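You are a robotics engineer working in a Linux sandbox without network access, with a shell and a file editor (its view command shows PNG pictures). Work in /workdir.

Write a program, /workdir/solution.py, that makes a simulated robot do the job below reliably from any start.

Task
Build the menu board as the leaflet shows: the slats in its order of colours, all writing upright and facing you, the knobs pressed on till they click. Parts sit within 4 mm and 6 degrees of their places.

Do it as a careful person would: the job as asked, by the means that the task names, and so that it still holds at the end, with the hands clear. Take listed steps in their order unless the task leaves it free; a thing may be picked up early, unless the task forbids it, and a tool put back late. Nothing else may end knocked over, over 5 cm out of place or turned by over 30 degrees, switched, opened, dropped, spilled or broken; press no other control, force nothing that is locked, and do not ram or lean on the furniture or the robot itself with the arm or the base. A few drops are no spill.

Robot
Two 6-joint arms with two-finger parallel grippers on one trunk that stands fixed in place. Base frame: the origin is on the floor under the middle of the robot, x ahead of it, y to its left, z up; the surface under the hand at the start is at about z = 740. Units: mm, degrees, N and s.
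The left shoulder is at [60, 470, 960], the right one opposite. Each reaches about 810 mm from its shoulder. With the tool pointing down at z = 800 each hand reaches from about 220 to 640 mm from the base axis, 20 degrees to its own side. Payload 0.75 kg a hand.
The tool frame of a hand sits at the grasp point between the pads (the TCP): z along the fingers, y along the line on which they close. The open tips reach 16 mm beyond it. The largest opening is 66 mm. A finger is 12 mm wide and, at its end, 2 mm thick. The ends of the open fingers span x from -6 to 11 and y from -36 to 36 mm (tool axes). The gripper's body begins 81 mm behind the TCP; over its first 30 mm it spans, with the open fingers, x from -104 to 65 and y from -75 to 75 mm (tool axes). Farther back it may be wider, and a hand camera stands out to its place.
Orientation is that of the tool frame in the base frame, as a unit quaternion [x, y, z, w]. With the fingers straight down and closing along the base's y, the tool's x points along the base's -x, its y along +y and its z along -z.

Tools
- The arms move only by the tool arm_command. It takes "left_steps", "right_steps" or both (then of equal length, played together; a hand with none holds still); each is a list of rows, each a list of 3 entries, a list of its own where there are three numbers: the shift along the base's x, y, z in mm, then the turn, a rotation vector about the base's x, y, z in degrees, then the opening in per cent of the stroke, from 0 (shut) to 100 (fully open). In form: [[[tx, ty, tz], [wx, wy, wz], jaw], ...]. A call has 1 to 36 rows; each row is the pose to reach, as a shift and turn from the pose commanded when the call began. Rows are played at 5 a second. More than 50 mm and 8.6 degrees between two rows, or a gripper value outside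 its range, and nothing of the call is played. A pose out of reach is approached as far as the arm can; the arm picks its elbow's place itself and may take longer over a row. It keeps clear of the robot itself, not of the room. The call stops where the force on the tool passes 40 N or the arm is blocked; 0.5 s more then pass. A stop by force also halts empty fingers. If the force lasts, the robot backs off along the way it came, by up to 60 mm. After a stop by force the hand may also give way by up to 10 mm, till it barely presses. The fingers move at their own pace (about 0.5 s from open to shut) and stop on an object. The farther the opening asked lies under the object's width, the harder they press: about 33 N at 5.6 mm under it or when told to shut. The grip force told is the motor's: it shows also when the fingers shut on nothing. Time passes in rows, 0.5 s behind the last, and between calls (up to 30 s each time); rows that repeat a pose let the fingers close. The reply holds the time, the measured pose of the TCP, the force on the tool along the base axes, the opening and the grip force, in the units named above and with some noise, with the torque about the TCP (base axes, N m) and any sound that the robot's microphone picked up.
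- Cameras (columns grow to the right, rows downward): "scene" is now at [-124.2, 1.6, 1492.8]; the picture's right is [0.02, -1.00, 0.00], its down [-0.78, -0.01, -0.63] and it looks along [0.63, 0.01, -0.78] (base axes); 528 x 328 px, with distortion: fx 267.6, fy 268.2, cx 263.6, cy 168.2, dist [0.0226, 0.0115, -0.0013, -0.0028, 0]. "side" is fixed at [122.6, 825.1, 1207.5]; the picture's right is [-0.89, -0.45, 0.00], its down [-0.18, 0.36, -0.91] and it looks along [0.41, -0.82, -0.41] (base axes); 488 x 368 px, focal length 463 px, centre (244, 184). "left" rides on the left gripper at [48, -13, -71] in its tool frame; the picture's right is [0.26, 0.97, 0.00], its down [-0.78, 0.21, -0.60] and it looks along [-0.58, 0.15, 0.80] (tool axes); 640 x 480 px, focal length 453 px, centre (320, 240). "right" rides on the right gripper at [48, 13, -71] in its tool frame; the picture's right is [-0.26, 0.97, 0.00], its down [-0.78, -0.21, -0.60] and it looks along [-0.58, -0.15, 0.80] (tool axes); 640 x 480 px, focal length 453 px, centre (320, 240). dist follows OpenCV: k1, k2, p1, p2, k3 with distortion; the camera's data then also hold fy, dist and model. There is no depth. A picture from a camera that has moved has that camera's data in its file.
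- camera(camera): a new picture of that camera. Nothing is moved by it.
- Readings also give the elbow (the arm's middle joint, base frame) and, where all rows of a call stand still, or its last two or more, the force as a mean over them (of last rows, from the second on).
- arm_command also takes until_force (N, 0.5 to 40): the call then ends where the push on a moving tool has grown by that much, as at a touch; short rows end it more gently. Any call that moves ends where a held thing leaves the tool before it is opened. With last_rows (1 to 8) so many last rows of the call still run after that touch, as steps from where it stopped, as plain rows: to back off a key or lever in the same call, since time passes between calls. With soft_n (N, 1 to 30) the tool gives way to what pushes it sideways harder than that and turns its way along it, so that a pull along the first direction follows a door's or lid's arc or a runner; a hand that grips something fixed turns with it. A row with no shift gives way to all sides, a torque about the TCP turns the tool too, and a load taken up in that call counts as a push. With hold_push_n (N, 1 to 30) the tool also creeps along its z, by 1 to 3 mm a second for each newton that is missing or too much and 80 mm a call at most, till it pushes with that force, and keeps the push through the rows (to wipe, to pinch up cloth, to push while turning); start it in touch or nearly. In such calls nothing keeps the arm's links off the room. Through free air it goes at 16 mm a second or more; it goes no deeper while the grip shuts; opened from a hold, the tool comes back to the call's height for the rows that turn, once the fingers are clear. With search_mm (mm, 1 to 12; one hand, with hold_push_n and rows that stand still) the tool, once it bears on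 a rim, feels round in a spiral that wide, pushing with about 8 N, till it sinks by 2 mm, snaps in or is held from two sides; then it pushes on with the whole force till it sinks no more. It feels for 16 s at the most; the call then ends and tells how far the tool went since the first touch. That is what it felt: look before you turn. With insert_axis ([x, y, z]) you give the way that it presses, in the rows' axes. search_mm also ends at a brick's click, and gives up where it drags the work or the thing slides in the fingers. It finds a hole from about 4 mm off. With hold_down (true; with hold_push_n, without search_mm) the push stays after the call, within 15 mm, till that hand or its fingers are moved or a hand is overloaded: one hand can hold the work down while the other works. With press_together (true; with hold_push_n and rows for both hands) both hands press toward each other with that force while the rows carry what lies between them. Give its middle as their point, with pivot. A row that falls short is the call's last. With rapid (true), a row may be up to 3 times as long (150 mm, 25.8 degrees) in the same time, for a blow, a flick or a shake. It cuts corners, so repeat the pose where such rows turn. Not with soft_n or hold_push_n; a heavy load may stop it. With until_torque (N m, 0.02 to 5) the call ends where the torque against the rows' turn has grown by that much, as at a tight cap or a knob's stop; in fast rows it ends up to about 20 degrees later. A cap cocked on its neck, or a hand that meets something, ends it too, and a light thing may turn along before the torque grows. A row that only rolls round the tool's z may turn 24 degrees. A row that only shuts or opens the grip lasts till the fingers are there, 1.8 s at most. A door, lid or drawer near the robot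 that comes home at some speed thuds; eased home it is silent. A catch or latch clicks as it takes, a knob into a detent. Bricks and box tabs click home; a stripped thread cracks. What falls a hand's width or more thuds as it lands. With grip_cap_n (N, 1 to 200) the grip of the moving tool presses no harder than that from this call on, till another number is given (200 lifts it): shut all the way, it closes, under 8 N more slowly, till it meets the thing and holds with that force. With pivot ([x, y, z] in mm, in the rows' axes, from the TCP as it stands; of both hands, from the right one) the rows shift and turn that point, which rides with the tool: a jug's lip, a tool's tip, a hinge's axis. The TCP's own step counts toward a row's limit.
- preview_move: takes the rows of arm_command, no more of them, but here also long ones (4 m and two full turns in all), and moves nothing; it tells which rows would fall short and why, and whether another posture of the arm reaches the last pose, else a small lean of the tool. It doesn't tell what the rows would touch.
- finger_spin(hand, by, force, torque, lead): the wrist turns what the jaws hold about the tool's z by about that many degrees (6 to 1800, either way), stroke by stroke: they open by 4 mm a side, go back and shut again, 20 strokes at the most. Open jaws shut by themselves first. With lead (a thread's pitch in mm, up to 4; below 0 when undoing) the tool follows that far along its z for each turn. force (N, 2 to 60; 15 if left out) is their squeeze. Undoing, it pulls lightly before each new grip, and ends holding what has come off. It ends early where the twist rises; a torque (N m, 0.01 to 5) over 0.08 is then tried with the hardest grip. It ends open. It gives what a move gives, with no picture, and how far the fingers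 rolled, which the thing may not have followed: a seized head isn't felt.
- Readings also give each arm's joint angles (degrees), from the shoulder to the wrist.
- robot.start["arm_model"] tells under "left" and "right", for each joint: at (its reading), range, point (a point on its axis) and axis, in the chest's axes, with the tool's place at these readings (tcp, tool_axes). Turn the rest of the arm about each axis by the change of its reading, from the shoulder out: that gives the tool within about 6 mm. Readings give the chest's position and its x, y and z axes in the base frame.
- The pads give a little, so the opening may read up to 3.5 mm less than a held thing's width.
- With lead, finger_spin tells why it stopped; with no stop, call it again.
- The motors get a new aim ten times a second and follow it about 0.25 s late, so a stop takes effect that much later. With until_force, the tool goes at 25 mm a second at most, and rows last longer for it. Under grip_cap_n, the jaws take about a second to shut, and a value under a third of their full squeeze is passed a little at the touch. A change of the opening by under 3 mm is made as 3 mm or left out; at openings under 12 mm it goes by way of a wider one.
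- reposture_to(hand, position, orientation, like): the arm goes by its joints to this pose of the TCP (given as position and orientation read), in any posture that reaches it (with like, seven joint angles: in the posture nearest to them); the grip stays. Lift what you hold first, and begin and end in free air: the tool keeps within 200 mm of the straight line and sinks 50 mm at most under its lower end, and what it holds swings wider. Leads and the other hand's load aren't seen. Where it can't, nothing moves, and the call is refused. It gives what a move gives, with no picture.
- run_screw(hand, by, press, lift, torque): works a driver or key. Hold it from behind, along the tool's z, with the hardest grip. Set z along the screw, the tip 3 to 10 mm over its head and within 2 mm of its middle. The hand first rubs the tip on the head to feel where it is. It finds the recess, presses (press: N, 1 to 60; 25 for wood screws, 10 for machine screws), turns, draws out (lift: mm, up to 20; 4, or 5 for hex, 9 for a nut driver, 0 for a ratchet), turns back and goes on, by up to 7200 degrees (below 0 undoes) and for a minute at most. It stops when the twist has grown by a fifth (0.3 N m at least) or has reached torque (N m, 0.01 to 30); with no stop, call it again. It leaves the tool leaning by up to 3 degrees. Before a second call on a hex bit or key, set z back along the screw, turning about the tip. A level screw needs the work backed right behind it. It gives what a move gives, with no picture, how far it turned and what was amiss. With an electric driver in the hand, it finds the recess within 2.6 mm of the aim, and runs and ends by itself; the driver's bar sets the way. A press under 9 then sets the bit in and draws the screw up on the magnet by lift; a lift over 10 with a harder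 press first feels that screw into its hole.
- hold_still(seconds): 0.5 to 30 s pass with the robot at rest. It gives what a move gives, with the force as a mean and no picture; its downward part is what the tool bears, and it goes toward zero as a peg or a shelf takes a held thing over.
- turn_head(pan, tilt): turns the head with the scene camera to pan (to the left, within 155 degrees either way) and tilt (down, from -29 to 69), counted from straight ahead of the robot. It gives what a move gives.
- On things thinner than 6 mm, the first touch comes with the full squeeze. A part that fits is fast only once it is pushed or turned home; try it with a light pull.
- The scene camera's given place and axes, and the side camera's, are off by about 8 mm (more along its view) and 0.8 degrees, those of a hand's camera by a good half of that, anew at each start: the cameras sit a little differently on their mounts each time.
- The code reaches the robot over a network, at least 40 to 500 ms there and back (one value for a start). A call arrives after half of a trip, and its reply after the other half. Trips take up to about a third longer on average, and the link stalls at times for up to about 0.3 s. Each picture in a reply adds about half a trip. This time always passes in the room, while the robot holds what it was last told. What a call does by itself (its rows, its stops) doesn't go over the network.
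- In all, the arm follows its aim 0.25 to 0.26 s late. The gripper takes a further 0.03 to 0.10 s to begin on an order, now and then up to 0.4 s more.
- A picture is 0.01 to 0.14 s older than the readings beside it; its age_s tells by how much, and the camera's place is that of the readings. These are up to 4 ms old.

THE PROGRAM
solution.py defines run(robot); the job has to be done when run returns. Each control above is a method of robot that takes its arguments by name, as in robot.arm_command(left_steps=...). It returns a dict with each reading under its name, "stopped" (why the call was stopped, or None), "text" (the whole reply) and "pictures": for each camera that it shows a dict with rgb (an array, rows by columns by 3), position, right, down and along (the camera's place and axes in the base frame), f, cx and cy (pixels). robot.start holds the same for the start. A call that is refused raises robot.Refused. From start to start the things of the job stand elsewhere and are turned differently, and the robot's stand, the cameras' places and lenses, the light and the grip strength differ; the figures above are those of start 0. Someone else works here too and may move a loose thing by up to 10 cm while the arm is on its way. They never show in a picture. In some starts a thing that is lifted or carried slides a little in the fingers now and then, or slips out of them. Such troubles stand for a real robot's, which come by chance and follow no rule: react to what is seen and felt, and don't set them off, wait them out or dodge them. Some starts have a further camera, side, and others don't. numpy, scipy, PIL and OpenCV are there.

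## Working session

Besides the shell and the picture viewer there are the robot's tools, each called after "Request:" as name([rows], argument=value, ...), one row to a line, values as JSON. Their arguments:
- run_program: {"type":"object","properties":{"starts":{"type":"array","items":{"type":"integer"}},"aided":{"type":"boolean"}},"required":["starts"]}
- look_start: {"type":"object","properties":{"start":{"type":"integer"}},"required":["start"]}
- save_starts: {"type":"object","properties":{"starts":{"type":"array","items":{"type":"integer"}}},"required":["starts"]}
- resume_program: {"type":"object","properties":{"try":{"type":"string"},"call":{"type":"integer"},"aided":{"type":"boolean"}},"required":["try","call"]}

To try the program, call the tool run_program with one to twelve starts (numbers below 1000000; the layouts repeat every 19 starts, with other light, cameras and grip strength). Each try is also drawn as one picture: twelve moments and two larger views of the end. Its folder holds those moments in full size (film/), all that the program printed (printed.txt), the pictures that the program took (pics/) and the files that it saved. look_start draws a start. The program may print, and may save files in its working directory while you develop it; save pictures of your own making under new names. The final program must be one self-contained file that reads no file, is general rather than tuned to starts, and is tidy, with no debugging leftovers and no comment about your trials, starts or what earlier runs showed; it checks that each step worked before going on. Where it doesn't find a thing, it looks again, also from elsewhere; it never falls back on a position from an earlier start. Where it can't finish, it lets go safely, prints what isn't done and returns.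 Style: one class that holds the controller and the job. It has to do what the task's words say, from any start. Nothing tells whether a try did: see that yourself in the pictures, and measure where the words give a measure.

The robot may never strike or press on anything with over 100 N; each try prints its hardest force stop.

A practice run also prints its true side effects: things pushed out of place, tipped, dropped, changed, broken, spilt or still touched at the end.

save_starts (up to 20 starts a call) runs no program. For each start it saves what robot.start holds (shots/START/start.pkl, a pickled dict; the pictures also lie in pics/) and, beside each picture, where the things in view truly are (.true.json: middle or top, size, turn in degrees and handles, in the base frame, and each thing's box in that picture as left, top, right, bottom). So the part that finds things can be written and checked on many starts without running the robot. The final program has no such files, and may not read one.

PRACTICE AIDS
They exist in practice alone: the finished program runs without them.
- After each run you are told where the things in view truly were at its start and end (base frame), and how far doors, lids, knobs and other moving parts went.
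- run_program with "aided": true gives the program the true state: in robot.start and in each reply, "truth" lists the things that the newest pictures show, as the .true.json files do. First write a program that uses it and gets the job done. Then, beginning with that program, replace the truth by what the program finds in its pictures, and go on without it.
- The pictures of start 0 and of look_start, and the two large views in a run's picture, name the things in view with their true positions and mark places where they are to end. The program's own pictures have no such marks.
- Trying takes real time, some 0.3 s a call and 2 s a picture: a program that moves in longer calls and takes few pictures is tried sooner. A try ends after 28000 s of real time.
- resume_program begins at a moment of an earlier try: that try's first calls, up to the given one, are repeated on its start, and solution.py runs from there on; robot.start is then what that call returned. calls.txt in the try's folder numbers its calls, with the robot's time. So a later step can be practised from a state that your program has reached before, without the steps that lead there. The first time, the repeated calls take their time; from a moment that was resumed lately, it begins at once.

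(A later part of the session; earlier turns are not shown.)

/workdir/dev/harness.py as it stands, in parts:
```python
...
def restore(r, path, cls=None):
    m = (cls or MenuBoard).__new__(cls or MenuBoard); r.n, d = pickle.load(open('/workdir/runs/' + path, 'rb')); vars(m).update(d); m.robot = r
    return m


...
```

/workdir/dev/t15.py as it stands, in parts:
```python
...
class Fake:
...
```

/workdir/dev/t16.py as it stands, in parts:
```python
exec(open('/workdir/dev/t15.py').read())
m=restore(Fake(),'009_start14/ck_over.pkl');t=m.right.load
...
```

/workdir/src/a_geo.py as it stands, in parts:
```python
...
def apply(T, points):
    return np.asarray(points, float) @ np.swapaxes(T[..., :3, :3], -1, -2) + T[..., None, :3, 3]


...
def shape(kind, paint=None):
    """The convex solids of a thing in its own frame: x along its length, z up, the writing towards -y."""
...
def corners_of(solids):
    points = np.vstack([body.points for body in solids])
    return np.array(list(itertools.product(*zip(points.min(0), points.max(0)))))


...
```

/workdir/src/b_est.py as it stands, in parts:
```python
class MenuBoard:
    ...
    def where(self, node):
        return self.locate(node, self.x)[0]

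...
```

Request:
run_program(starts=[0,1,2,3,4,5,6,7,8,9], aided=true)

```text
start 0: the program ran to its end; ended at 156 s after 56 calls; force stops 0; side effects: none; picture: runs/025_start0/film.png
truly, at the start (base frame, mm): menu board foot middle [556.0, -10.0, 755.0], turned -134.0 degrees; grooved post middle [346.0, -315.0, 839.0], turned -98.0 degrees; grooved post middle [425.0, -326.0, 839.0], turned -98.0 degrees; grooved post middle [505.0, -337.0, 839.0], turned -98.0 degrees; dish slat middle [458.0, 287.0, 761.0], turned -101.0 degrees; dish slat middle [340.0, 311.0, 761.0], turned -101.0 degrees; dish slat middle [517.0, 276.0, 761.0], turned -101.0 degrees; dish slat middle [399.0, 299.0, 761.0], turned -101.0 degrees; price slat middle [474.0, -229.0, 761.0], turned -95.0 degrees; price slat middle [593.0, -240.0, 761.0], turned -95.0 degrees; price slat middle [414.0, -224.0, 761.0], turned -95.0 degrees; price slat middle [534.0, -234.0, 761.0], turned -95.0 degrees; top rail middle [372.0, 30.0, 753.0], turned 95.0 degrees; post knob middle [658.0, -353.0, 753.0], turned -168.0 degrees; post knob middle [308.0, -64.0, 753.0], turned 155.0 degrees; post knob middle [309.0, -170.0, 753.0], turned -25.0 degrees
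truly, at the end (base frame, mm): menu board foot middle [556.0, -10.0, 755.0], turned -134.0 degrees; grooved post middle [346.0, -315.0, 839.0], turned -98.0 degrees; grooved post middle [425.0, -326.0, 839.0], turned -98.0 degrees; grooved post middle [505.0, -337.0, 839.0], turned -98.0 degrees; dish slat middle [458.0, 287.0, 761.0], turned -101.0 degrees; dish slat middle [340.0, 311.0, 761.0], turned -101.0 degrees; dish slat middle [517.0, 276.0, 761.0], turned -101.0 degrees; dish slat middle [399.0, 299.0, 761.0], turned -101.0 degrees; price slat middle [474.0, -229.0, 761.0], turned -95.0 degrees; price slat middle [593.0, -240.0, 761.0], turned -95.0 degrees; price slat middle [414.0, -224.0, 761.0], turned -95.0 degrees; price slat middle [534.0, -234.0, 761.0], turned -95.0 degrees; top rail middle [372.0, 30.0, 753.0], turned 95.0 degrees; post knob middle [658.0, -353.0, 753.0], turned -168.0 degrees; post knob middle [308.0, -64.0, 753.0], turned 155.0 degrees; post knob middle [309.0, -170.0, 753.0], turned -25.0 degrees
worst 10.6 mm knob, 1.5 deg post (1, 2, 3, 4) [2, 4, 1, 3, 3, 1, 4, 2] 20.252097018

start 1: the program ran to its end; ended at 175 s after 63 calls; force stops 0; side effects: none; picture: runs/025_start1/film.png
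truly, at the start (base frame, mm): menu board foot middle [489.0, -10.0, 755.0], turned -96.0 degrees; grooved post middle [469.0, -324.0, 839.0], turned -97.0 degrees; grooved post middle [549.0, -334.0, 839.0], turned -97.0 degrees; grooved post middle [628.0, -344.0, 839.0], turned -97.0 degrees; dish slat middle [447.0, 352.0, 761.0], turned -93.0 degrees; dish slat middle [327.0, 357.0, 761.0], turned -93.0 degrees; dish slat middle [506.0, 349.0, 761.0], turned -93.0 degrees; dish slat middle [387.0, 355.0, 761.0], turned -93.0 degrees; price slat middle [410.0, -232.0, 761.0], turned -83.0 degrees; price slat middle [529.0, -217.0, 761.0], turned -83.0 degrees; price slat middle [350.0, -240.0, 761.0], turned -83.0 degrees; price slat middle [469.0, -225.0, 761.0], turned -83.0 degrees; top rail middle [249.0, 256.0, 753.0], turned -83.0 degrees; post knob middle [381.0, -38.0, 753.0], turned -160.0 degrees; post knob middle [393.0, 113.0, 753.0], turned 53.0 degrees; post knob middle [305.0, -406.0, 753.0], turned -129.0 degrees
truly, at the end (base frame, mm): menu board foot middle [489.0, -10.0, 755.0], turned -96.0 degrees; grooved post middle [469.0, -324.0, 839.0], turned -97.0 degrees; grooved post middle [549.0, -334.0, 839.0], turned -97.0 degrees; grooved post middle [628.0, -344.0, 839.0], turned -97.0 degrees; dish slat middle [447.0, 352.0, 761.0], turned -93.0 degrees; dish slat middle [327.0, 357.0, 761.0], turned -93.0 degrees; dish slat middle [506.0, 349.0, 761.0], turned -93.0 degrees; dish slat middle [387.0, 355.0, 761.0], turned -93.0 degrees; price slat middle [410.0, -232.0, 761.0], turned -83.0 degrees; price slat middle [529.0, -217.0, 761.0], turned -83.0 degrees; price slat middle [350.0, -240.0, 761.0], turned -83.0 degrees; price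 slat middle [469.0, -225.0, 761.0], turned -83.0 degrees; top rail middle [249.0, 256.0, 753.0], turned -83.0 degrees; post knob middle [381.0, -38.0, 753.0], turned -160.0 degrees; post knob middle [393.0, 113.0, 753.0], turned 53.0 degrees; post knob middle [305.0, -406.0, 753.0], turned -129.0 degrees
worst 9.6 mm post, 0.8 deg post (1, 2, 3, 4) [2, 4, 1, 3, 3, 1, 4, 2] 23.95244087

start 2: the program ran to its end; ended at 136 s after 52 calls; force stops 0; side effects: none; picture: runs/025_start2/film.png
truly, at the start (base frame, mm): menu board foot middle [567.0, -58.0, 755.0], turned 65.0 degrees; grooved post middle [452.0, -409.0, 839.0], turned -95.0 degrees; grooved post middle [531.0, -415.0, 839.0], turned -95.0 degrees; grooved post middle [611.0, -422.0, 839.0], turned -95.0 degrees; dish slat middle [489.0, 313.0, 761.0], turned -75.0 degrees; dish slat middle [374.0, 282.0, 761.0], turned -75.0 degrees; dish slat middle [547.0, 329.0, 761.0], turned -75.0 degrees; dish slat middle [432.0, 297.0, 761.0], turned -75.0 degrees; price slat middle [554.0, -287.0, 761.0], turned -103.0 degrees; price slat middle [672.0, -313.0, 761.0], turned -103.0 degrees; price slat middle [496.0, -274.0, 761.0], turned -103.0 degrees; price slat middle [613.0, -300.0, 761.0], turned -103.0 degrees; top rail middle [285.0, 106.0, 753.0], turned 92.0 degrees; post knob middle [370.0, -65.0, 753.0], turned 42.0 degrees; post knob middle [383.0, -145.0, 753.0], turned -6.0 degrees; post knob middle [433.0, -101.0, 753.0], turned -163.0 degrees
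truly, at the end (base frame, mm): menu board foot middle [567.0, -58.0, 755.0], turned 65.0 degrees; grooved post middle [452.0, -409.0, 839.0], turned -95.0 degrees; grooved post middle [531.0, -415.0, 839.0], turned -95.0 degrees; grooved post middle [611.0, -422.0, 839.0], turned -95.0 degrees; dish slat middle [489.0, 313.0, 761.0], turned -75.0 degrees; dish slat middle [374.0, 282.0, 761.0], turned -75.0 degrees; dish slat middle [547.0, 329.0, 761.0], turned -75.0 degrees; dish slat middle [432.0, 297.0, 761.0], turned -75.0 degrees; price slat middle [554.0, -287.0, 761.0], turned -103.0 degrees; price slat middle [672.0, -313.0, 761.0], turned -103.0 degrees; price slat middle [496.0, -274.0, 761.0], turned -103.0 degrees; price slat middle [613.0, -300.0, 761.0], turned -103.0 degrees; top rail middle [285.0, 106.0, 753.0], turned 92.0 degrees; post knob middle [370.0, -65.0, 753.0], turned 42.0 degrees; post knob middle [383.0, -145.0, 753.0], turned -6.0 degrees; post knob middle [433.0, -101.0, 753.0], turned -163.0 degrees
worst 6.1 mm post, 1.5 deg post (1, 2, 3, 4) [2, 4, 1, 3, 3, 1, 4, 2] 20.997482939

start 3: the program ran to its end; ended at 109 s after 47 calls; force stops 0; side effects: none; picture: runs/025_start3/film.png
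truly, at the start (base frame, mm): menu board foot middle [531.0, 21.0, 755.0], turned -67.0 degrees; grooved post middle [293.0, -332.0, 839.0], turned -89.0 degrees; grooved post middle [373.0, -330.0, 839.0], turned -89.0 degrees; grooved post middle [453.0, -328.0, 839.0], turned -89.0 degrees; dish slat middle [435.0, 326.0, 761.0], turned -53.0 degrees; dish slat middle [339.0, 253.0, 761.0], turned -53.0 degrees; dish slat middle [482.0, 362.0, 761.0], turned -53.0 degrees; dish slat middle [387.0, 290.0, 761.0], turned -53.0 degrees; price slat middle [357.0, -187.0, 761.0], turned -91.0 degrees; price slat middle [477.0, -189.0, 761.0], turned -91.0 degrees; price slat middle [297.0, -186.0, 761.0], turned -91.0 degrees; price slat middle [417.0, -188.0, 761.0], turned -91.0 degrees; top rail middle [353.0, 3.0, 753.0], turned 82.0 degrees; post knob middle [478.0, -438.0, 753.0], turned -141.0 degrees; post knob middle [599.0, -211.0, 753.0], turned -12.0 degrees; post knob middle [353.0, -424.0, 753.0], turned 130.0 degrees
truly, at the end (base frame, mm): menu board foot middle [531.0, 21.0, 755.0], turned -67.0 degrees; grooved post middle [293.0, -332.0, 839.0], turned -89.0 degrees; grooved post middle [373.0, -330.0, 839.0], turned -89.0 degrees; grooved post middle [453.0, -328.0, 839.0], turned -89.0 degrees; dish slat middle [435.0, 326.0, 761.0], turned -53.0 degrees; dish slat middle [339.0, 253.0, 761.0], turned -53.0 degrees; dish slat middle [482.0, 362.0, 761.0], turned -53.0 degrees; dish slat middle [387.0, 290.0, 761.0], turned -53.0 degrees; price slat middle [357.0, -187.0, 761.0], turned -91.0 degrees; price slat middle [477.0, -189.0, 761.0], turned -91.0 degrees; price slat middle [297.0, -186.0, 761.0], turned -91.0 degrees; price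 slat middle [417.0, -188.0, 761.0], turned -91.0 degrees; top rail middle [353.0, 3.0, 753.0], turned 82.0 degrees; post knob middle [599.0, -211.0, 753.0], turned -12.0 degrees; post knob middle [353.0, -424.0, 753.0], turned 130.0 degrees; slat rack middle [387.0, -188.0, 747.0], turned -91.0 degrees
worst 8.9 mm post, 0.7 deg post (1, 2, 3, 4) [2, 4, 1, 3, 3, 1, 4, 2] 19.811654347

start 4: the program ran to its end; ended at 270 s after 103 calls; force stops 0; side effects: none; picture: runs/025_start4/film.png
truly, at the start (base frame, mm): menu board foot middle [530.0, 4.0, 755.0], turned 131.0 degrees; grooved post middle [380.0, -363.0, 839.0], turned -89.0 degrees; grooved post middle [460.0, -361.0, 839.0], turned -89.0 degrees; grooved post middle [540.0, -359.0, 839.0], turned -89.0 degrees; dish slat middle [529.0, 301.0, 761.0], turned -72.0 degrees; dish slat middle [414.0, 265.0, 761.0], turned -72.0 degrees; dish slat middle [586.0, 319.0, 761.0], turned -72.0 degrees; dish slat middle [471.0, 283.0, 761.0], turned -72.0 degrees; price slat middle [508.0, -208.0, 761.0], turned -101.0 degrees; price slat middle [626.0, -232.0, 761.0], turned -101.0 degrees; price slat middle [449.0, -196.0, 761.0], turned -101.0 degrees; price slat middle [567.0, -220.0, 761.0], turned -101.0 degrees; top rail middle [360.0, -36.0, 753.0], turned -88.0 degrees; post knob middle [311.0, -5.0, 753.0], turned 109.0 degrees; post knob middle [326.0, -233.0, 753.0], turned 139.0 degrees; post knob middle [302.0, -379.0, 753.0], turned -46.0 degrees
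truly, at the end (base frame, mm): menu board foot middle [530.0, 4.0, 755.0], turned 131.0 degrees; grooved post middle [380.0, -363.0, 839.0], turned -89.0 degrees; grooved post middle [460.0, -361.0, 839.0], turned -89.0 degrees; grooved post middle [540.0, -359.0, 839.0], turned -89.0 degrees; dish slat middle [529.0, 301.0, 761.0], turned -72.0 degrees; dish slat middle [414.0, 265.0, 761.0], turned -72.0 degrees; dish slat middle [586.0, 319.0, 761.0], turned -72.0 degrees; dish slat middle [471.0, 283.0, 761.0], turned -72.0 degrees; price slat middle [508.0, -208.0, 761.0], turned -101.0 degrees; price slat middle [626.0, -232.0, 761.0], turned -101.0 degrees; price slat middle [449.0, -196.0, 761.0], turned -101.0 degrees; price slat middle [567.0, -220.0, 761.0], turned -101.0 degrees; top rail middle [360.0, -36.0, 753.0], turned -88.0 degrees; post knob middle [311.0, -5.0, 753.0], turned 109.0 degrees; post knob middle [326.0, -233.0, 753.0], turned 139.0 degrees; post knob middle [302.0, -379.0, 753.0], turned -46.0 degrees
worst 5.9 mm post, 1.4 deg post (1, 2, 3, 4) [2, 4, 1, 3, 3, 1, 4, 2] 31.755525551

start 5: the program ran to its end; ended at 109 s after 46 calls; force stops 0; side effects: none; picture: runs/025_start5/film.png
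truly, at the start (base frame, mm): menu board foot middle [464.0, 28.0, 755.0], turned 65.0 degrees; grooved post middle [416.0, -303.0, 839.0], turned -95.0 degrees; grooved post middle [496.0, -310.0, 839.0], turned -95.0 degrees; grooved post middle [575.0, -317.0, 839.0], turned -95.0 degrees; dish slat middle [405.0, 341.0, 761.0], turned -97.0 degrees; dish slat middle [286.0, 355.0, 761.0], turned -97.0 degrees; dish slat middle [465.0, 334.0, 761.0], turned -97.0 degrees; dish slat middle [346.0, 348.0, 761.0], turned -97.0 degrees; price slat middle [347.0, -215.0, 761.0], turned -90.0 degrees; price slat middle [467.0, -215.0, 761.0], turned -90.0 degrees; price slat middle [287.0, -215.0, 761.0], turned -90.0 degrees; price slat middle [407.0, -215.0, 761.0], turned -90.0 degrees; top rail middle [308.0, -25.0, 753.0], turned -97.0 degrees; post knob middle [217.0, -47.0, 753.0], turned -7.0 degrees; post knob middle [230.0, -334.0, 753.0], turned -104.0 degrees; post knob middle [241.0, -155.0, 753.0], turned 72.0 degrees
truly, at the end (base frame, mm): menu board foot middle [464.0, 28.0, 755.0], turned 65.0 degrees; grooved post middle [416.0, -303.0, 839.0], turned -95.0 degrees; grooved post middle [496.0, -310.0, 839.0], turned -95.0 degrees; grooved post middle [575.0, -317.0, 839.0], turned -95.0 degrees; dish slat middle [405.0, 341.0, 761.0], turned -97.0 degrees; dish slat middle [286.0, 355.0, 761.0], turned -97.0 degrees; dish slat middle [465.0, 334.0, 761.0], turned -97.0 degrees; dish slat middle [346.0, 348.0, 761.0], turned -97.0 degrees; price slat middle [347.0, -215.0, 761.0], turned -90.0 degrees; price slat middle [467.0, -215.0, 761.0], turned -90.0 degrees; price slat middle [287.0, -215.0, 761.0], turned -90.0 degrees; price slat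 middle [407.0, -215.0, 761.0], turned -90.0 degrees; top rail middle [308.0, -25.0, 753.0], turned -97.0 degrees; post knob middle [217.0, -47.0, 753.0], turned -7.0 degrees; post knob middle [230.0, -334.0, 753.0], turned -104.0 degrees; post knob middle [241.0, -155.0, 753.0], turned 72.0 degrees
worst 5.7 mm post, 0.8 deg post (1, 2, 3, 4) [2, 4, 1, 3, 3, 1, 4, 2] 21.05952794

start 6: the program ran to its end; ended at 161 s after 60 calls; force stops 0; side effects: none; picture: runs/025_start6/film.png
truly, at the start (base frame, mm): menu board foot middle [494.0, -25.0, 755.0], turned -111.0 degrees; grooved post middle [390.0, -386.0, 839.0], turned -79.0 degrees; grooved post middle [469.0, -371.0, 839.0], turned -79.0 degrees; grooved post middle [548.0, -356.0, 839.0], turned -79.0 degrees; dish slat middle [491.0, 314.0, 761.0], turned -70.0 degrees; dish slat middle [378.0, 273.0, 761.0], turned -70.0 degrees; dish slat middle [548.0, 334.0, 761.0], turned -70.0 degrees; dish slat middle [435.0, 294.0, 761.0], turned -70.0 degrees; price slat middle [449.0, -240.0, 761.0], turned -96.0 degrees; price slat middle [569.0, -253.0, 761.0], turned -96.0 degrees; price slat middle [390.0, -234.0, 761.0], turned -96.0 degrees; price slat middle [509.0, -247.0, 761.0], turned -96.0 degrees; top rail middle [296.0, 46.0, 753.0], turned -94.0 degrees; post knob middle [358.0, 64.0, 753.0], turned 108.0 degrees; post knob middle [302.0, -346.0, 753.0], turned -172.0 degrees; post knob middle [261.0, -364.0, 753.0], turned -101.0 degrees
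truly, at the end (base frame, mm): menu board foot middle [494.0, -25.0, 755.0], turned -111.0 degrees; grooved post middle [390.0, -386.0, 839.0], turned -79.0 degrees; grooved post middle [469.0, -371.0, 839.0], turned -79.0 degrees; grooved post middle [548.0, -356.0, 839.0], turned -79.0 degrees; dish slat middle [491.0, 314.0, 761.0], turned -70.0 degrees; dish slat middle [378.0, 273.0, 761.0], turned -70.0 degrees; dish slat middle [548.0, 334.0, 761.0], turned -70.0 degrees; dish slat middle [435.0, 294.0, 761.0], turned -70.0 degrees; price slat middle [449.0, -240.0, 761.0], turned -96.0 degrees; price slat middle [569.0, -253.0, 761.0], turned -96.0 degrees; price slat middle [390.0, -234.0, 761.0], turned -96.0 degrees; price slat middle [509.0, -247.0, 761.0], turned -96.0 degrees; top rail middle [296.0, 46.0, 753.0], turned -94.0 degrees; post knob middle [358.0, 64.0, 753.0], turned 108.0 degrees; post knob middle [302.0, -346.0, 753.0], turned -172.0 degrees; post knob middle [261.0, -364.0, 753.0], turned -101.0 degrees
worst 7.4 mm dish, 2.3 deg post (1, 2, 3, 4) [2, 4, 1, 3, 3, 1, 4, 2] 22.756026855

start 7: the program ran to its end; ended at 122 s after 50 calls; force stops 0; side effects: none; picture: runs/025_start7/film.png
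truly, at the start (base frame, mm): menu board foot middle [547.0, 38.0, 755.0], turned 65.0 degrees; grooved post middle [444.0, -302.0, 839.0], turned -89.0 degrees; grooved post middle [524.0, -301.0, 839.0], turned -89.0 degrees; grooved post middle [604.0, -300.0, 839.0], turned -89.0 degrees; dish slat middle [494.0, 315.0, 761.0], turned -84.0 degrees; dish slat middle [375.0, 304.0, 761.0], turned -84.0 degrees; dish slat middle [554.0, 321.0, 761.0], turned -84.0 degrees; dish slat middle [435.0, 310.0, 761.0], turned -84.0 degrees; price slat middle [466.0, -188.0, 761.0], turned -99.0 degrees; price slat middle [585.0, -207.0, 761.0], turned -99.0 degrees; price slat middle [407.0, -179.0, 761.0], turned -99.0 degrees; price slat middle [525.0, -198.0, 761.0], turned -99.0 degrees; top rail middle [296.0, 161.0, 753.0], turned -92.0 degrees; post knob middle [443.0, -419.0, 753.0], turned 178.0 degrees; post knob middle [360.0, -339.0, 753.0], turned 23.0 degrees; post knob middle [341.0, -404.0, 753.0], turned -64.0 degrees
truly, at the end (base frame, mm): menu board foot middle [547.0, 38.0, 755.0], turned 65.0 degrees; grooved post middle [444.0, -302.0, 839.0], turned -89.0 degrees; grooved post middle [524.0, -301.0, 839.0], turned -89.0 degrees; grooved post middle [604.0, -300.0, 839.0], turned -89.0 degrees; dish slat middle [494.0, 315.0, 761.0], turned -84.0 degrees; dish slat middle [375.0, 304.0, 761.0], turned -84.0 degrees; dish slat middle [554.0, 321.0, 761.0], turned -84.0 degrees; dish slat middle [435.0, 310.0, 761.0], turned -84.0 degrees; price slat middle [466.0, -188.0, 761.0], turned -99.0 degrees; price slat middle [585.0, -207.0, 761.0], turned -99.0 degrees; price slat middle [407.0, -179.0, 761.0], turned -99.0 degrees; price slat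 middle [525.0, -198.0, 761.0], turned -99.0 degrees; top rail middle [296.0, 161.0, 753.0], turned -92.0 degrees; post knob middle [443.0, -419.0, 753.0], turned 178.0 degrees; post knob middle [360.0, -339.0, 753.0], turned 23.0 degrees; post knob middle [341.0, -404.0, 753.0], turned -64.0 degrees
worst 4.4 mm dish, 2.0 deg post (1, 2, 3, 4) [2, 4, 1, 3, 3, 1, 4, 2] 20.99645265

start 8: the program ran to its end; ended at 117 s after 46 calls; force stops 0; side effects: none; picture: runs/025_start8/film.png
truly, at the start (base frame, mm): menu board foot middle [480.0, -45.0, 755.0], turned -70.0 degrees; grooved post middle [495.0, -397.0, 839.0], turned -79.0 degrees; grooved post middle [574.0, -382.0, 839.0], turned -79.0 degrees; grooved post middle [652.0, -367.0, 839.0], turned -79.0 degrees; dish slat middle [611.0, 308.0, 761.0], turned -66.0 degrees; dish slat middle [501.0, 260.0, 761.0], turned -66.0 degrees; dish slat middle [666.0, 333.0, 761.0], turned -66.0 degrees; dish slat middle [556.0, 284.0, 761.0], turned -66.0 degrees; price slat middle [431.0, -255.0, 761.0], turned -89.0 degrees; price slat middle [551.0, -254.0, 761.0], turned -89.0 degrees; price slat middle [371.0, -256.0, 761.0], turned -89.0 degrees; price slat middle [491.0, -254.0, 761.0], turned -89.0 degrees; top rail middle [336.0, -18.0, 753.0], turned 88.0 degrees; post knob middle [345.0, -346.0, 753.0], turned -127.0 degrees; post knob middle [367.0, -392.0, 753.0], turned -92.0 degrees; post knob middle [403.0, -488.0, 753.0], turned -1.0 degrees
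truly, at the end (base frame, mm): menu board foot middle [480.0, -45.0, 755.0], turned -70.0 degrees; grooved post middle [495.0, -397.0, 839.0], turned -79.0 degrees; grooved post middle [574.0, -382.0, 839.0], turned -79.0 degrees; grooved post middle [652.0, -367.0, 839.0], turned -79.0 degrees; dish slat middle [611.0, 308.0, 761.0], turned -66.0 degrees; dish slat middle [501.0, 260.0, 761.0], turned -66.0 degrees; dish slat middle [666.0, 333.0, 761.0], turned -66.0 degrees; dish slat middle [556.0, 284.0, 761.0], turned -66.0 degrees; price slat middle [431.0, -255.0, 761.0], turned -89.0 degrees; price slat middle [551.0, -254.0, 761.0], turned -89.0 degrees; price slat middle [371.0, -256.0, 761.0], turned -89.0 degrees; price slat middle [491.0, -254.0, 761.0], turned -89.0 degrees; top rail middle [336.0, -18.0, 753.0], turned 88.0 degrees; post knob middle [345.0, -346.0, 753.0], turned -127.0 degrees; post knob middle [367.0, -392.0, 753.0], turned -92.0 degrees; post knob middle [403.0, -488.0, 753.0], turned -1.0 degrees
worst 3.5 mm knob, 0.9 deg post (1, 2, 3, 4) [2, 4, 1, 3, 3, 1, 4, 2] 21.573293528

start 9: the program ran to its end; ended at 135 s after 54 calls; force stops 0; side effects: none; picture: runs/025_start9/film.png
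truly, at the start (base frame, mm): menu board foot middle [491.0, -12.0, 755.0], turned 48.0 degrees; grooved post middle [283.0, -385.0, 839.0], turned -86.0 degrees; grooved post middle [363.0, -379.0, 839.0], turned -86.0 degrees; grooved post middle [443.0, -374.0, 839.0], turned -86.0 degrees; dish slat middle [432.0, 247.0, 761.0], turned -80.0 degrees; dish slat middle [314.0, 226.0, 761.0], turned -80.0 degrees; dish slat middle [491.0, 258.0, 761.0], turned -80.0 degrees; dish slat middle [373.0, 236.0, 761.0], turned -80.0 degrees; price slat middle [359.0, -251.0, 761.0], turned -79.0 degrees; price slat middle [477.0, -228.0, 761.0], turned -79.0 degrees; price slat middle [300.0, -263.0, 761.0], turned -79.0 degrees; price slat middle [418.0, -240.0, 761.0], turned -79.0 degrees; top rail middle [317.0, -40.0, 753.0], turned -90.0 degrees; post knob middle [255.0, -68.0, 753.0], turned 125.0 degrees; post knob middle [607.0, -304.0, 753.0], turned -96.0 degrees; post knob middle [420.0, -466.0, 753.0], turned -2.0 degrees
truly, at the end (base frame, mm): menu board foot middle [491.0, -12.0, 755.0], turned 48.0 degrees; grooved post middle [283.0, -385.0, 839.0], turned -86.0 degrees; grooved post middle [363.0, -379.0, 839.0], turned -86.0 degrees; grooved post middle [443.0, -374.0, 839.0], turned -86.0 degrees; dish slat middle [432.0, 247.0, 761.0], turned -80.0 degrees; dish slat middle [314.0, 226.0, 761.0], turned -80.0 degrees; dish slat middle [491.0, 258.0, 761.0], turned -80.0 degrees; dish slat middle [373.0, 236.0, 761.0], turned -80.0 degrees; price slat middle [359.0, -251.0, 761.0], turned -79.0 degrees; price slat middle [477.0, -228.0, 761.0], turned -79.0 degrees; price slat middle [300.0, -263.0, 761.0], turned -79.0 degrees; price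 slat middle [418.0, -240.0, 761.0], turned -79.0 degrees; top rail middle [317.0, -40.0, 753.0], turned -90.0 degrees; post knob middle [255.0, -68.0, 753.0], turned 125.0 degrees; post knob middle [607.0, -304.0, 753.0], turned -96.0 degrees; post knob middle [420.0, -466.0, 753.0], turned -2.0 degrees
worst 10.1 mm knob, 0.5 deg rail (1, 2, 3, 4) [2, 4, 1, 3, 3, 1, 4, 2] 23.112785223
```

Request:
run_program(starts=[10,11,12,13,14,15,16,17,18], aided=true)

```text
start 10: the program ran to its end; ended at 111 s after 49 calls; force stops 0; side effects: none; picture: runs/026_start10/film.png
truly, at the start (base frame, mm): menu board foot middle [540.0, -105.0, 755.0], turned -180.0 degrees; grooved post middle [405.0, -319.0, 839.0], turned -92.0 degrees; grooved post middle [485.0, -323.0, 839.0], turned -92.0 degrees; grooved post middle [565.0, -326.0, 839.0], turned -92.0 degrees; dish slat middle [597.0, 310.0, 761.0], turned -99.0 degrees; dish slat middle [478.0, 329.0, 761.0], turned -99.0 degrees; dish slat middle [656.0, 300.0, 761.0], turned -99.0 degrees; dish slat middle [538.0, 319.0, 761.0], turned -99.0 degrees; price slat middle [464.0, -210.0, 761.0], turned -91.0 degrees; price slat middle [584.0, -211.0, 761.0], turned -91.0 degrees; price slat middle [404.0, -209.0, 761.0], turned -91.0 degrees; price slat middle [524.0, -210.0, 761.0], turned -91.0 degrees; top rail middle [528.0, 134.0, 753.0], turned 159.0 degrees; post knob middle [639.0, -233.0, 753.0], turned 158.0 degrees; post knob middle [310.0, -369.0, 753.0], turned 33.0 degrees; post knob middle [312.0, -196.0, 753.0], turned 65.0 degrees
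truly, at the end (base frame, mm): menu board foot middle [540.0, -105.0, 755.0], turned -180.0 degrees; grooved post middle [405.0, -319.0, 839.0], turned -92.0 degrees; grooved post middle [485.0, -323.0, 839.0], turned -92.0 degrees; grooved post middle [565.0, -326.0, 839.0], turned -92.0 degrees; dish slat middle [597.0, 310.0, 761.0], turned -99.0 degrees; dish slat middle [478.0, 329.0, 761.0], turned -99.0 degrees; dish slat middle [656.0, 300.0, 761.0], turned -99.0 degrees; dish slat middle [538.0, 319.0, 761.0], turned -99.0 degrees; price slat middle [464.0, -210.0, 761.0], turned -91.0 degrees; price slat middle [584.0, -211.0, 761.0], turned -91.0 degrees; price slat middle [404.0, -209.0, 761.0], turned -91.0 degrees; price slat middle [524.0, -210.0, 761.0], turned -91.0 degrees; top rail middle [528.0, 134.0, 753.0], turned 159.0 degrees; post knob middle [639.0, -233.0, 753.0], turned 158.0 degrees; post knob middle [310.0, -369.0, 753.0], turned 33.0 degrees; post knob middle [312.0, -196.0, 753.0], turned 65.0 degrees
worst 11.2 mm post, 2.2 deg post (1, 2, 3, 4) [2, 4, 1, 3, 3, 1, 4, 2] 20.671339494

start 11: the program ran to its end; ended at 101 s after 47 calls; force stops 0; side effects: none; picture: runs/026_start11/film.png
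truly, at the start (base frame, mm): menu board foot middle [455.0, 41.0, 755.0], turned -83.0 degrees; grooved post middle [273.0, -311.0, 839.0], turned -118.0 degrees; grooved post middle [344.0, -348.0, 839.0], turned -118.0 degrees; grooved post middle [415.0, -385.0, 839.0], turned -118.0 degrees; dish slat middle [364.0, 296.0, 761.0], turned -94.0 degrees; dish slat middle [245.0, 305.0, 761.0], turned -94.0 degrees; dish slat middle [424.0, 292.0, 761.0], turned -94.0 degrees; dish slat middle [305.0, 300.0, 761.0], turned -94.0 degrees; price slat middle [423.0, -208.0, 761.0], turned -86.0 degrees; price slat middle [542.0, -199.0, 761.0], turned -86.0 degrees; price slat middle [363.0, -213.0, 761.0], turned -86.0 degrees; price slat middle [483.0, -204.0, 761.0], turned -86.0 degrees; top rail middle [296.0, 17.0, 753.0], turned 90.0 degrees; post knob middle [286.0, -225.0, 753.0], turned -89.0 degrees; post knob middle [221.0, -68.0, 753.0], turned 93.0 degrees; post knob middle [356.0, -77.0, 753.0], turned -38.0 degrees
truly, at the end (base frame, mm): menu board foot middle [455.0, 41.0, 755.0], turned -83.0 degrees; grooved post middle [273.0, -311.0, 839.0], turned -118.0 degrees; grooved post middle [344.0, -348.0, 839.0], turned -118.0 degrees; grooved post middle [415.0, -385.0, 839.0], turned -118.0 degrees; dish slat middle [364.0, 296.0, 761.0], turned -94.0 degrees; dish slat middle [245.0, 305.0, 761.0], turned -94.0 degrees; dish slat middle [424.0, 292.0, 761.0], turned -94.0 degrees; dish slat middle [305.0, 300.0, 761.0], turned -94.0 degrees; price slat middle [423.0, -208.0, 761.0], turned -86.0 degrees; price slat middle [542.0, -199.0, 761.0], turned -86.0 degrees; price slat middle [363.0, -213.0, 761.0], turned -86.0 degrees; price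 slat middle [483.0, -204.0, 761.0], turned -86.0 degrees; top rail middle [296.0, 17.0, 753.0], turned 90.0 degrees; post knob middle [286.0, -225.0, 753.0], turned -89.0 degrees; post knob middle [221.0, -68.0, 753.0], turned 93.0 degrees; post knob middle [356.0, -77.0, 753.0], turned -38.0 degrees
worst 4.1 mm dish, 0.9 deg post (1, 2, 3, 4) [2, 4, 1, 3, 3, 1, 4, 2] 20.016660567

start 12: the program ran to its end; ended at 171 s after 59 calls; force stops 0; side effects: none; picture: runs/026_start12/film.png
truly, at the start (base frame, mm): menu board foot middle [523.0, -32.0, 755.0], turned 77.0 degrees; grooved post middle [433.0, -418.0, 839.0], turned -87.0 degrees; grooved post middle [513.0, -413.0, 839.0], turned -87.0 degrees; grooved post middle [593.0, -409.0, 839.0], turned -87.0 degrees; dish slat middle [403.0, 265.0, 761.0], turned -65.0 degrees; dish slat middle [294.0, 215.0, 761.0], turned -65.0 degrees; dish slat middle [457.0, 290.0, 761.0], turned -65.0 degrees; dish slat middle [348.0, 240.0, 761.0], turned -65.0 degrees; price slat middle [408.0, -303.0, 761.0], turned -99.0 degrees; price slat middle [527.0, -320.0, 761.0], turned -99.0 degrees; price slat middle [349.0, -294.0, 761.0], turned -99.0 degrees; price slat middle [467.0, -312.0, 761.0], turned -99.0 degrees; top rail middle [302.0, -48.0, 753.0], turned -116.0 degrees; post knob middle [286.0, -406.0, 753.0], turned -127.0 degrees; post knob middle [273.0, -455.0, 753.0], turned 111.0 degrees; post knob middle [252.0, -342.0, 753.0], turned -110.0 degrees
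truly, at the end (base frame, mm): menu board foot middle [523.0, -32.0, 755.0], turned 77.0 degrees; grooved post middle [433.0, -418.0, 839.0], turned -87.0 degrees; grooved post middle [513.0, -413.0, 839.0], turned -87.0 degrees; grooved post middle [593.0, -409.0, 839.0], turned -87.0 degrees; dish slat middle [403.0, 265.0, 761.0], turned -65.0 degrees; dish slat middle [294.0, 215.0, 761.0], turned -65.0 degrees; dish slat middle [457.0, 290.0, 761.0], turned -65.0 degrees; dish slat middle [348.0, 240.0, 761.0], turned -65.0 degrees; price slat middle [408.0, -303.0, 761.0], turned -99.0 degrees; price slat middle [527.0, -320.0, 761.0], turned -99.0 degrees; price slat middle [349.0, -294.0, 761.0], turned -99.0 degrees; price slat middle [467.0, -312.0, 761.0], turned -99.0 degrees; top rail middle [302.0, -48.0, 753.0], turned -116.0 degrees; post knob middle [286.0, -406.0, 753.0], turned -127.0 degrees; post knob middle [273.0, -455.0, 753.0], turned 111.0 degrees; post knob middle [252.0, -342.0, 753.0], turned -110.0 degrees
worst 3.5 mm dish, 0.6 deg price (1, 2, 3, 4) [2, 4, 1, 3, 3, 1, 4, 2] 23.072166594

start 13: the program ran to its end; ended at 99 s after 46 calls; force stops 0; side effects: none; picture: runs/026_start13/film.png
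truly, at the start (base frame, mm): menu board foot middle [496.0, 82.0, 755.0], turned -141.0 degrees; grooved post middle [349.0, -331.0, 839.0], turned -87.0 degrees; grooved post middle [429.0, -327.0, 839.0], turned -87.0 degrees; grooved post middle [509.0, -323.0, 839.0], turned -87.0 degrees; dish slat middle [399.0, 356.0, 761.0], turned -73.0 degrees; dish slat middle [284.0, 321.0, 761.0], turned -73.0 degrees; dish slat middle [456.0, 374.0, 761.0], turned -73.0 degrees; dish slat middle [342.0, 338.0, 761.0], turned -73.0 degrees; price slat middle [434.0, -148.0, 761.0], turned -82.0 degrees; price slat middle [553.0, -131.0, 761.0], turned -82.0 degrees; price slat middle [375.0, -156.0, 761.0], turned -82.0 degrees; price slat middle [494.0, -139.0, 761.0], turned -82.0 degrees; top rail middle [307.0, 58.0, 753.0], turned 89.0 degrees; post knob middle [250.0, -7.0, 753.0], turned 163.0 degrees; post knob middle [257.0, 70.0, 753.0], turned 140.0 degrees; post knob middle [459.0, -447.0, 753.0], turned -38.0 degrees
truly, at the end (base frame, mm): menu board foot middle [496.0, 82.0, 755.0], turned -141.0 degrees; grooved post middle [349.0, -331.0, 839.0], turned -87.0 degrees; grooved post middle [429.0, -327.0, 839.0], turned -87.0 degrees; grooved post middle [509.0, -323.0, 839.0], turned -87.0 degrees; dish slat middle [399.0, 356.0, 761.0], turned -73.0 degrees; dish slat middle [284.0, 321.0, 761.0], turned -73.0 degrees; dish slat middle [456.0, 374.0, 761.0], turned -73.0 degrees; dish slat middle [342.0, 338.0, 761.0], turned -73.0 degrees; price slat middle [434.0, -148.0, 761.0], turned -82.0 degrees; price slat middle [553.0, -131.0, 761.0], turned -82.0 degrees; price slat middle [375.0, -156.0, 761.0], turned -82.0 degrees; price slat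 middle [494.0, -139.0, 761.0], turned -82.0 degrees; top rail middle [307.0, 58.0, 753.0], turned 89.0 degrees; post knob middle [250.0, -7.0, 753.0], turned 163.0 degrees; post knob middle [257.0, 70.0, 753.0], turned 140.0 degrees; slat rack middle [464.0, -143.0, 747.0], turned -82.0 degrees
worst 5.7 mm post, 0.5 deg post (1, 2, 3, 4) [2, 4, 1, 3, 3, 1, 4, 2] 20.253378544

start 14: the program ran to its end; ended at 149 s after 51 calls; force stops 0; side effects: none; picture: runs/026_start14/film.png
truly, at the start (base frame, mm): menu board foot middle [442.0, -4.0, 755.0], turned -95.0 degrees; grooved post middle [274.0, -356.0, 839.0], turned -88.0 degrees; grooved post middle [354.0, -352.0, 839.0], turned -88.0 degrees; grooved post middle [434.0, -349.0, 839.0], turned -88.0 degrees; dish slat middle [377.0, 276.0, 761.0], turned -73.0 degrees; dish slat middle [263.0, 241.0, 761.0], turned -73.0 degrees; dish slat middle [435.0, 293.0, 761.0], turned -73.0 degrees; dish slat middle [320.0, 258.0, 761.0], turned -73.0 degrees; price slat middle [380.0, -242.0, 761.0], turned -82.0 degrees; price slat middle [499.0, -226.0, 761.0], turned -82.0 degrees; price slat middle [321.0, -250.0, 761.0], turned -82.0 degrees; price slat middle [440.0, -234.0, 761.0], turned -82.0 degrees; top rail middle [238.0, -58.0, 753.0], turned 80.0 degrees; post knob middle [379.0, -456.0, 753.0], turned -68.0 degrees; post knob middle [345.0, -103.0, 753.0], turned -130.0 degrees; post knob middle [289.0, -486.0, 753.0], turned -34.0 degrees
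truly, at the end (base frame, mm): menu board foot middle [442.0, -4.0, 755.0], turned -95.0 degrees; grooved post middle [274.0, -356.0, 839.0], turned -88.0 degrees; grooved post middle [354.0, -352.0, 839.0], turned -88.0 degrees; grooved post middle [434.0, -349.0, 839.0], turned -88.0 degrees; dish slat middle [377.0, 276.0, 761.0], turned -73.0 degrees; dish slat middle [263.0, 241.0, 761.0], turned -73.0 degrees; dish slat middle [435.0, 293.0, 761.0], turned -73.0 degrees; dish slat middle [320.0, 258.0, 761.0], turned -73.0 degrees; price slat middle [380.0, -242.0, 761.0], turned -82.0 degrees; price slat middle [499.0, -226.0, 761.0], turned -82.0 degrees; price slat middle [321.0, -250.0, 761.0], turned -82.0 degrees; price slat middle [440.0, -234.0, 761.0], turned -82.0 degrees; top rail middle [238.0, -58.0, 753.0], turned 80.0 degrees; post knob middle [379.0, -456.0, 753.0], turned -68.0 degrees; post knob middle [345.0, -103.0, 753.0], turned -130.0 degrees; post knob middle [289.0, -486.0, 753.0], turned -34.0 degrees
worst 7.0 mm dish, 1.1 deg post (1, 2, 3, 4) [2, 4, 1, 3, 3, 1, 4, 2] 21.148024212

start 15: the program ran to its end; ended at 141 s after 52 calls; force stops 0; side effects: none; picture: runs/026_start15/film.png
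truly, at the start (base frame, mm): menu board foot middle [379.0, -63.0, 755.0], turned -7.0 degrees; grooved post middle [360.0, -480.0, 839.0], turned -87.0 degrees; grooved post middle [440.0, -477.0, 839.0], turned -87.0 degrees; grooved post middle [520.0, -473.0, 839.0], turned -87.0 degrees; dish slat middle [469.0, 167.0, 761.0], turned -91.0 degrees; dish slat middle [349.0, 169.0, 761.0], turned -91.0 degrees; dish slat middle [529.0, 165.0, 761.0], turned -91.0 degrees; dish slat middle [409.0, 168.0, 761.0], turned -91.0 degrees; price slat middle [437.0, -347.0, 761.0], turned -82.0 degrees; price slat middle [556.0, -329.0, 761.0], turned -82.0 degrees; price slat middle [378.0, -356.0, 761.0], turned -82.0 degrees; price slat middle [496.0, -338.0, 761.0], turned -82.0 degrees; top rail middle [613.0, -117.0, 753.0], turned 100.0 degrees; post knob middle [452.0, -257.0, 753.0], turned -145.0 degrees; post knob middle [325.0, -261.0, 753.0], turned 51.0 degrees; post knob middle [261.0, -477.0, 753.0], turned 155.0 degrees
truly, at the end (base frame, mm): menu board foot middle [379.0, -63.0, 755.0], turned -7.0 degrees; grooved post middle [360.0, -480.0, 839.0], turned -87.0 degrees; grooved post middle [440.0, -477.0, 839.0], turned -87.0 degrees; grooved post middle [520.0, -473.0, 839.0], turned -87.0 degrees; dish slat middle [469.0, 167.0, 761.0], turned -91.0 degrees; dish slat middle [349.0, 169.0, 761.0], turned -91.0 degrees; dish slat middle [529.0, 165.0, 761.0], turned -91.0 degrees; dish slat middle [409.0, 168.0, 761.0], turned -91.0 degrees; price slat middle [437.0, -347.0, 761.0], turned -82.0 degrees; price slat middle [556.0, -329.0, 761.0], turned -82.0 degrees; price slat middle [378.0, -356.0, 761.0], turned -82.0 degrees; price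 slat middle [496.0, -338.0, 761.0], turned -82.0 degrees; top rail middle [613.0, -117.0, 753.0], turned 100.0 degrees; post knob middle [452.0, -257.0, 753.0], turned -145.0 degrees; post knob middle [325.0, -261.0, 753.0], turned 51.0 degrees; post knob middle [261.0, -477.0, 753.0], turned 155.0 degrees
worst 3.4 mm dish, 2.1 deg post (1, 2, 3, 4) [2, 4, 1, 3, 3, 1, 4, 2] 21.29522783

start 16: the program ran to its end; ended at 107 s after 46 calls; force stops 0; side effects: none; picture: runs/026_start16/film.png
truly, at the start (base frame, mm): menu board foot middle [531.0, -3.0, 755.0], turned -83.0 degrees; grooved post middle [360.0, -293.0, 839.0], turned -93.0 degrees; grooved post middle [439.0, -298.0, 839.0], turned -93.0 degrees; grooved post middle [519.0, -302.0, 839.0], turned -93.0 degrees; dish slat middle [503.0, 286.0, 761.0], turned -99.0 degrees; dish slat middle [385.0, 305.0, 761.0], turned -99.0 degrees; dish slat middle [563.0, 277.0, 761.0], turned -99.0 degrees; dish slat middle [444.0, 296.0, 761.0], turned -99.0 degrees; price slat middle [447.0, -215.0, 761.0], turned -90.0 degrees; price slat middle [567.0, -215.0, 761.0], turned -90.0 degrees; price slat middle [387.0, -215.0, 761.0], turned -90.0 degrees; price slat middle [507.0, -215.0, 761.0], turned -90.0 degrees; top rail middle [377.0, 52.0, 753.0], turned 69.0 degrees; post knob middle [288.0, -306.0, 753.0], turned -98.0 degrees; post knob middle [470.0, -398.0, 753.0], turned 42.0 degrees; post knob middle [415.0, -122.0, 753.0], turned 57.0 degrees
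truly, at the end (base frame, mm): menu board foot middle [531.0, -3.0, 755.0], turned -83.0 degrees; grooved post middle [360.0, -293.0, 839.0], turned -93.0 degrees; grooved post middle [439.0, -298.0, 839.0], turned -93.0 degrees; grooved post middle [519.0, -302.0, 839.0], turned -93.0 degrees; dish slat middle [503.0, 286.0, 761.0], turned -99.0 degrees; dish slat middle [385.0, 305.0, 761.0], turned -99.0 degrees; dish slat middle [563.0, 277.0, 761.0], turned -99.0 degrees; dish slat middle [444.0, 296.0, 761.0], turned -99.0 degrees; price slat middle [447.0, -215.0, 761.0], turned -90.0 degrees; price slat middle [567.0, -215.0, 761.0], turned -90.0 degrees; price slat middle [387.0, -215.0, 761.0], turned -90.0 degrees; price slat middle [507.0, -215.0, 761.0], turned -90.0 degrees; top rail middle [377.0, 52.0, 753.0], turned 69.0 degrees; post knob middle [288.0, -306.0, 753.0], turned -98.0 degrees; post knob middle [470.0, -398.0, 753.0], turned 42.0 degrees; post knob middle [415.0, -122.0, 753.0], turned 57.0 degrees
worst 6.5 mm dish, 1.8 deg post (1, 2, 3, 4) [2, 4, 1, 3, 3, 1, 4, 2] 21.265969175

start 17: the program ran to its end; ended at 119 s after 48 calls; force stops 0; side effects: none; picture: runs/026_start17/film.png
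truly, at the start (base frame, mm): menu board foot middle [524.0, 3.0, 755.0], turned 91.0 degrees; grooved post middle [341.0, -306.0, 839.0], turned -100.0 degrees; grooved post middle [420.0, -320.0, 839.0], turned -100.0 degrees; grooved post middle [499.0, -333.0, 839.0], turned -100.0 degrees; dish slat middle [460.0, 301.0, 761.0], turned -112.0 degrees; dish slat middle [349.0, 347.0, 761.0], turned -112.0 degrees; dish slat middle [515.0, 278.0, 761.0], turned -112.0 degrees; dish slat middle [404.0, 324.0, 761.0], turned -112.0 degrees; price slat middle [379.0, -216.0, 761.0], turned -87.0 degrees; price slat middle [499.0, -210.0, 761.0], turned -87.0 degrees; price slat middle [319.0, -218.0, 761.0], turned -87.0 degrees; price slat middle [439.0, -213.0, 761.0], turned -87.0 degrees; top rail middle [317.0, 28.0, 753.0], turned 91.0 degrees; post knob middle [553.0, -443.0, 753.0], turned -2.0 degrees; post knob middle [413.0, -3.0, 753.0], turned 51.0 degrees; post knob middle [412.0, -67.0, 753.0], turned 46.0 degrees
truly, at the end (base frame, mm): menu board foot middle [524.0, 3.0, 755.0], turned 91.0 degrees; grooved post middle [341.0, -306.0, 839.0], turned -100.0 degrees; grooved post middle [420.0, -320.0, 839.0], turned -100.0 degrees; grooved post middle [499.0, -333.0, 839.0], turned -100.0 degrees; dish slat middle [460.0, 301.0, 761.0], turned -112.0 degrees; dish slat middle [349.0, 347.0, 761.0], turned -112.0 degrees; dish slat middle [515.0, 278.0, 761.0], turned -112.0 degrees; dish slat middle [404.0, 324.0, 761.0], turned -112.0 degrees; price slat middle [379.0, -216.0, 761.0], turned -87.0 degrees; price slat middle [499.0, -210.0, 761.0], turned -87.0 degrees; price slat middle [319.0, -218.0, 761.0], turned -87.0 degrees; price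 slat middle [439.0, -213.0, 761.0], turned -87.0 degrees; top rail middle [317.0, 28.0, 753.0], turned 91.0 degrees; post knob middle [553.0, -443.0, 753.0], turned -2.0 degrees; post knob middle [413.0, -3.0, 753.0], turned 51.0 degrees; post knob middle [412.0, -67.0, 753.0], turned 46.0 degrees
worst 5.6 mm dish, 0.6 deg foot (1, 2, 3, 4) [2, 4, 1, 3, 3, 1, 4, 2] 21.488109679

start 18: the program ran to its end; ended at 123 s after 51 calls; force stops 0; side effects: none; picture: runs/026_start18/film.png
truly, at the start (base frame, mm): menu board foot middle [531.0, -10.0, 755.0], turned 77.0 degrees; grooved post middle [385.0, -373.0, 839.0], turned -112.0 degrees; grooved post middle [459.0, -403.0, 839.0], turned -112.0 degrees; grooved post middle [533.0, -433.0, 839.0], turned -112.0 degrees; dish slat middle [466.0, 308.0, 761.0], turned -67.0 degrees; dish slat middle [356.0, 260.0, 761.0], turned -67.0 degrees; dish slat middle [521.0, 332.0, 761.0], turned -67.0 degrees; dish slat middle [411.0, 284.0, 761.0], turned -67.0 degrees; price slat middle [363.0, -264.0, 761.0], turned -83.0 degrees; price slat middle [482.0, -250.0, 761.0], turned -83.0 degrees; price slat middle [303.0, -271.0, 761.0], turned -83.0 degrees; price slat middle [422.0, -257.0, 761.0], turned -83.0 degrees; top rail middle [323.0, -33.0, 753.0], turned -73.0 degrees; post knob middle [253.0, -501.0, 753.0], turned -166.0 degrees; post knob middle [313.0, -350.0, 753.0], turned 72.0 degrees; post knob middle [421.0, -138.0, 753.0], turned -33.0 degrees
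truly, at the end (base frame, mm): menu board foot middle [531.0, -10.0, 755.0], turned 77.0 degrees; grooved post middle [385.0, -373.0, 839.0], turned -112.0 degrees; grooved post middle [459.0, -403.0, 839.0], turned -112.0 degrees; grooved post middle [533.0, -433.0, 839.0], turned -112.0 degrees; dish slat middle [466.0, 308.0, 761.0], turned -67.0 degrees; dish slat middle [356.0, 260.0, 761.0], turned -67.0 degrees; dish slat middle [521.0, 332.0, 761.0], turned -67.0 degrees; dish slat middle [411.0, 284.0, 761.0], turned -67.0 degrees; price slat middle [363.0, -264.0, 761.0], turned -83.0 degrees; price slat middle [482.0, -250.0, 761.0], turned -83.0 degrees; price slat middle [303.0, -271.0, 761.0], turned -83.0 degrees; price slat middle [422.0, -257.0, 761.0], turned -83.0 degrees; top rail middle [323.0, -33.0, 753.0], turned -73.0 degrees; post knob middle [253.0, -501.0, 753.0], turned -166.0 degrees; post knob middle [313.0, -350.0, 753.0], turned 72.0 degrees; post knob middle [421.0, -138.0, 753.0], turned -33.0 degrees
worst 5.4 mm dish, 0.9 deg post (1, 2, 3, 4) [2, 4, 1, 3, 3, 1, 4, 2] 21.515035012
```

```bash
cd /workdir/dev; cat > mock.py <<'E'
exec(open('/workdir/dev/t15.py').read())
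def load(s): return restore(Fake(),'%s_start%d/ck_survey.pkl'%('025' if s<10 else '026',s))
K=0.36
def px(p): return (int((560-p[1])*K*16),int((880-p[0])*K*16))
def poly(im,T,solids,col,fill=False):
    c=apply(T,corners_of(solids));h=cv2.convexHull(np.array([px(p) for p in c]))
    cv2.fillPoly(im,[h],col,cv2.LINE_AA,4) if fill else cv2.polylines(im,[h],True,col,1,cv2.LINE_AA,4)
def draw(m,title=''):
    im=np.full((int(720*K),int(1160*K),3),245,np.uint8)
    for h in m.hands: cv2.circle(im,px(h.shoulder[:3,3]),int(590*K*16),(200,200,200),1,cv2.LINE_AA,4)
    for t in m.things:
        col={'foot':(60,140,200),'rail':(0,160,0),'knob':(0,0,0),'leaflet':(220,200,200),'post':(0,0,200),'dish':(200,0,0),'price':(200,0,0)}.get(t.kind,(160,160,160))
        poly(im,m.where(t),t.solids,col,True)
        if t.kind in('foot','rail'): cv2.circle(im,px(apply(m.where(t),[(45,0,0)])[0]),32,(255,255,255),-1,cv2.LINE_AA,4)
    cv2.putText(im,title,(4,14),0,.45,(0,0,0));cv2.rectangle(im,(0,0),im.shape[1::-1],(0,0,0))
    return im
def save(ims,name,cols=4):
    ims=ims+[np.zeros_like(ims[0])]*(-len(ims)%cols);cv2.imwrite(name,np.vstack([np.hstack(ims[i:i+cols]) for i in range(0,len(ims),cols)]))
E
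cat > t25.py <<'E'
exec(open('mock.py').read())
save([draw(load(s),str(s)) for s in range(19)],'/tmp/a.png')
E
python3 t25.py
```

```text
(no output)
```

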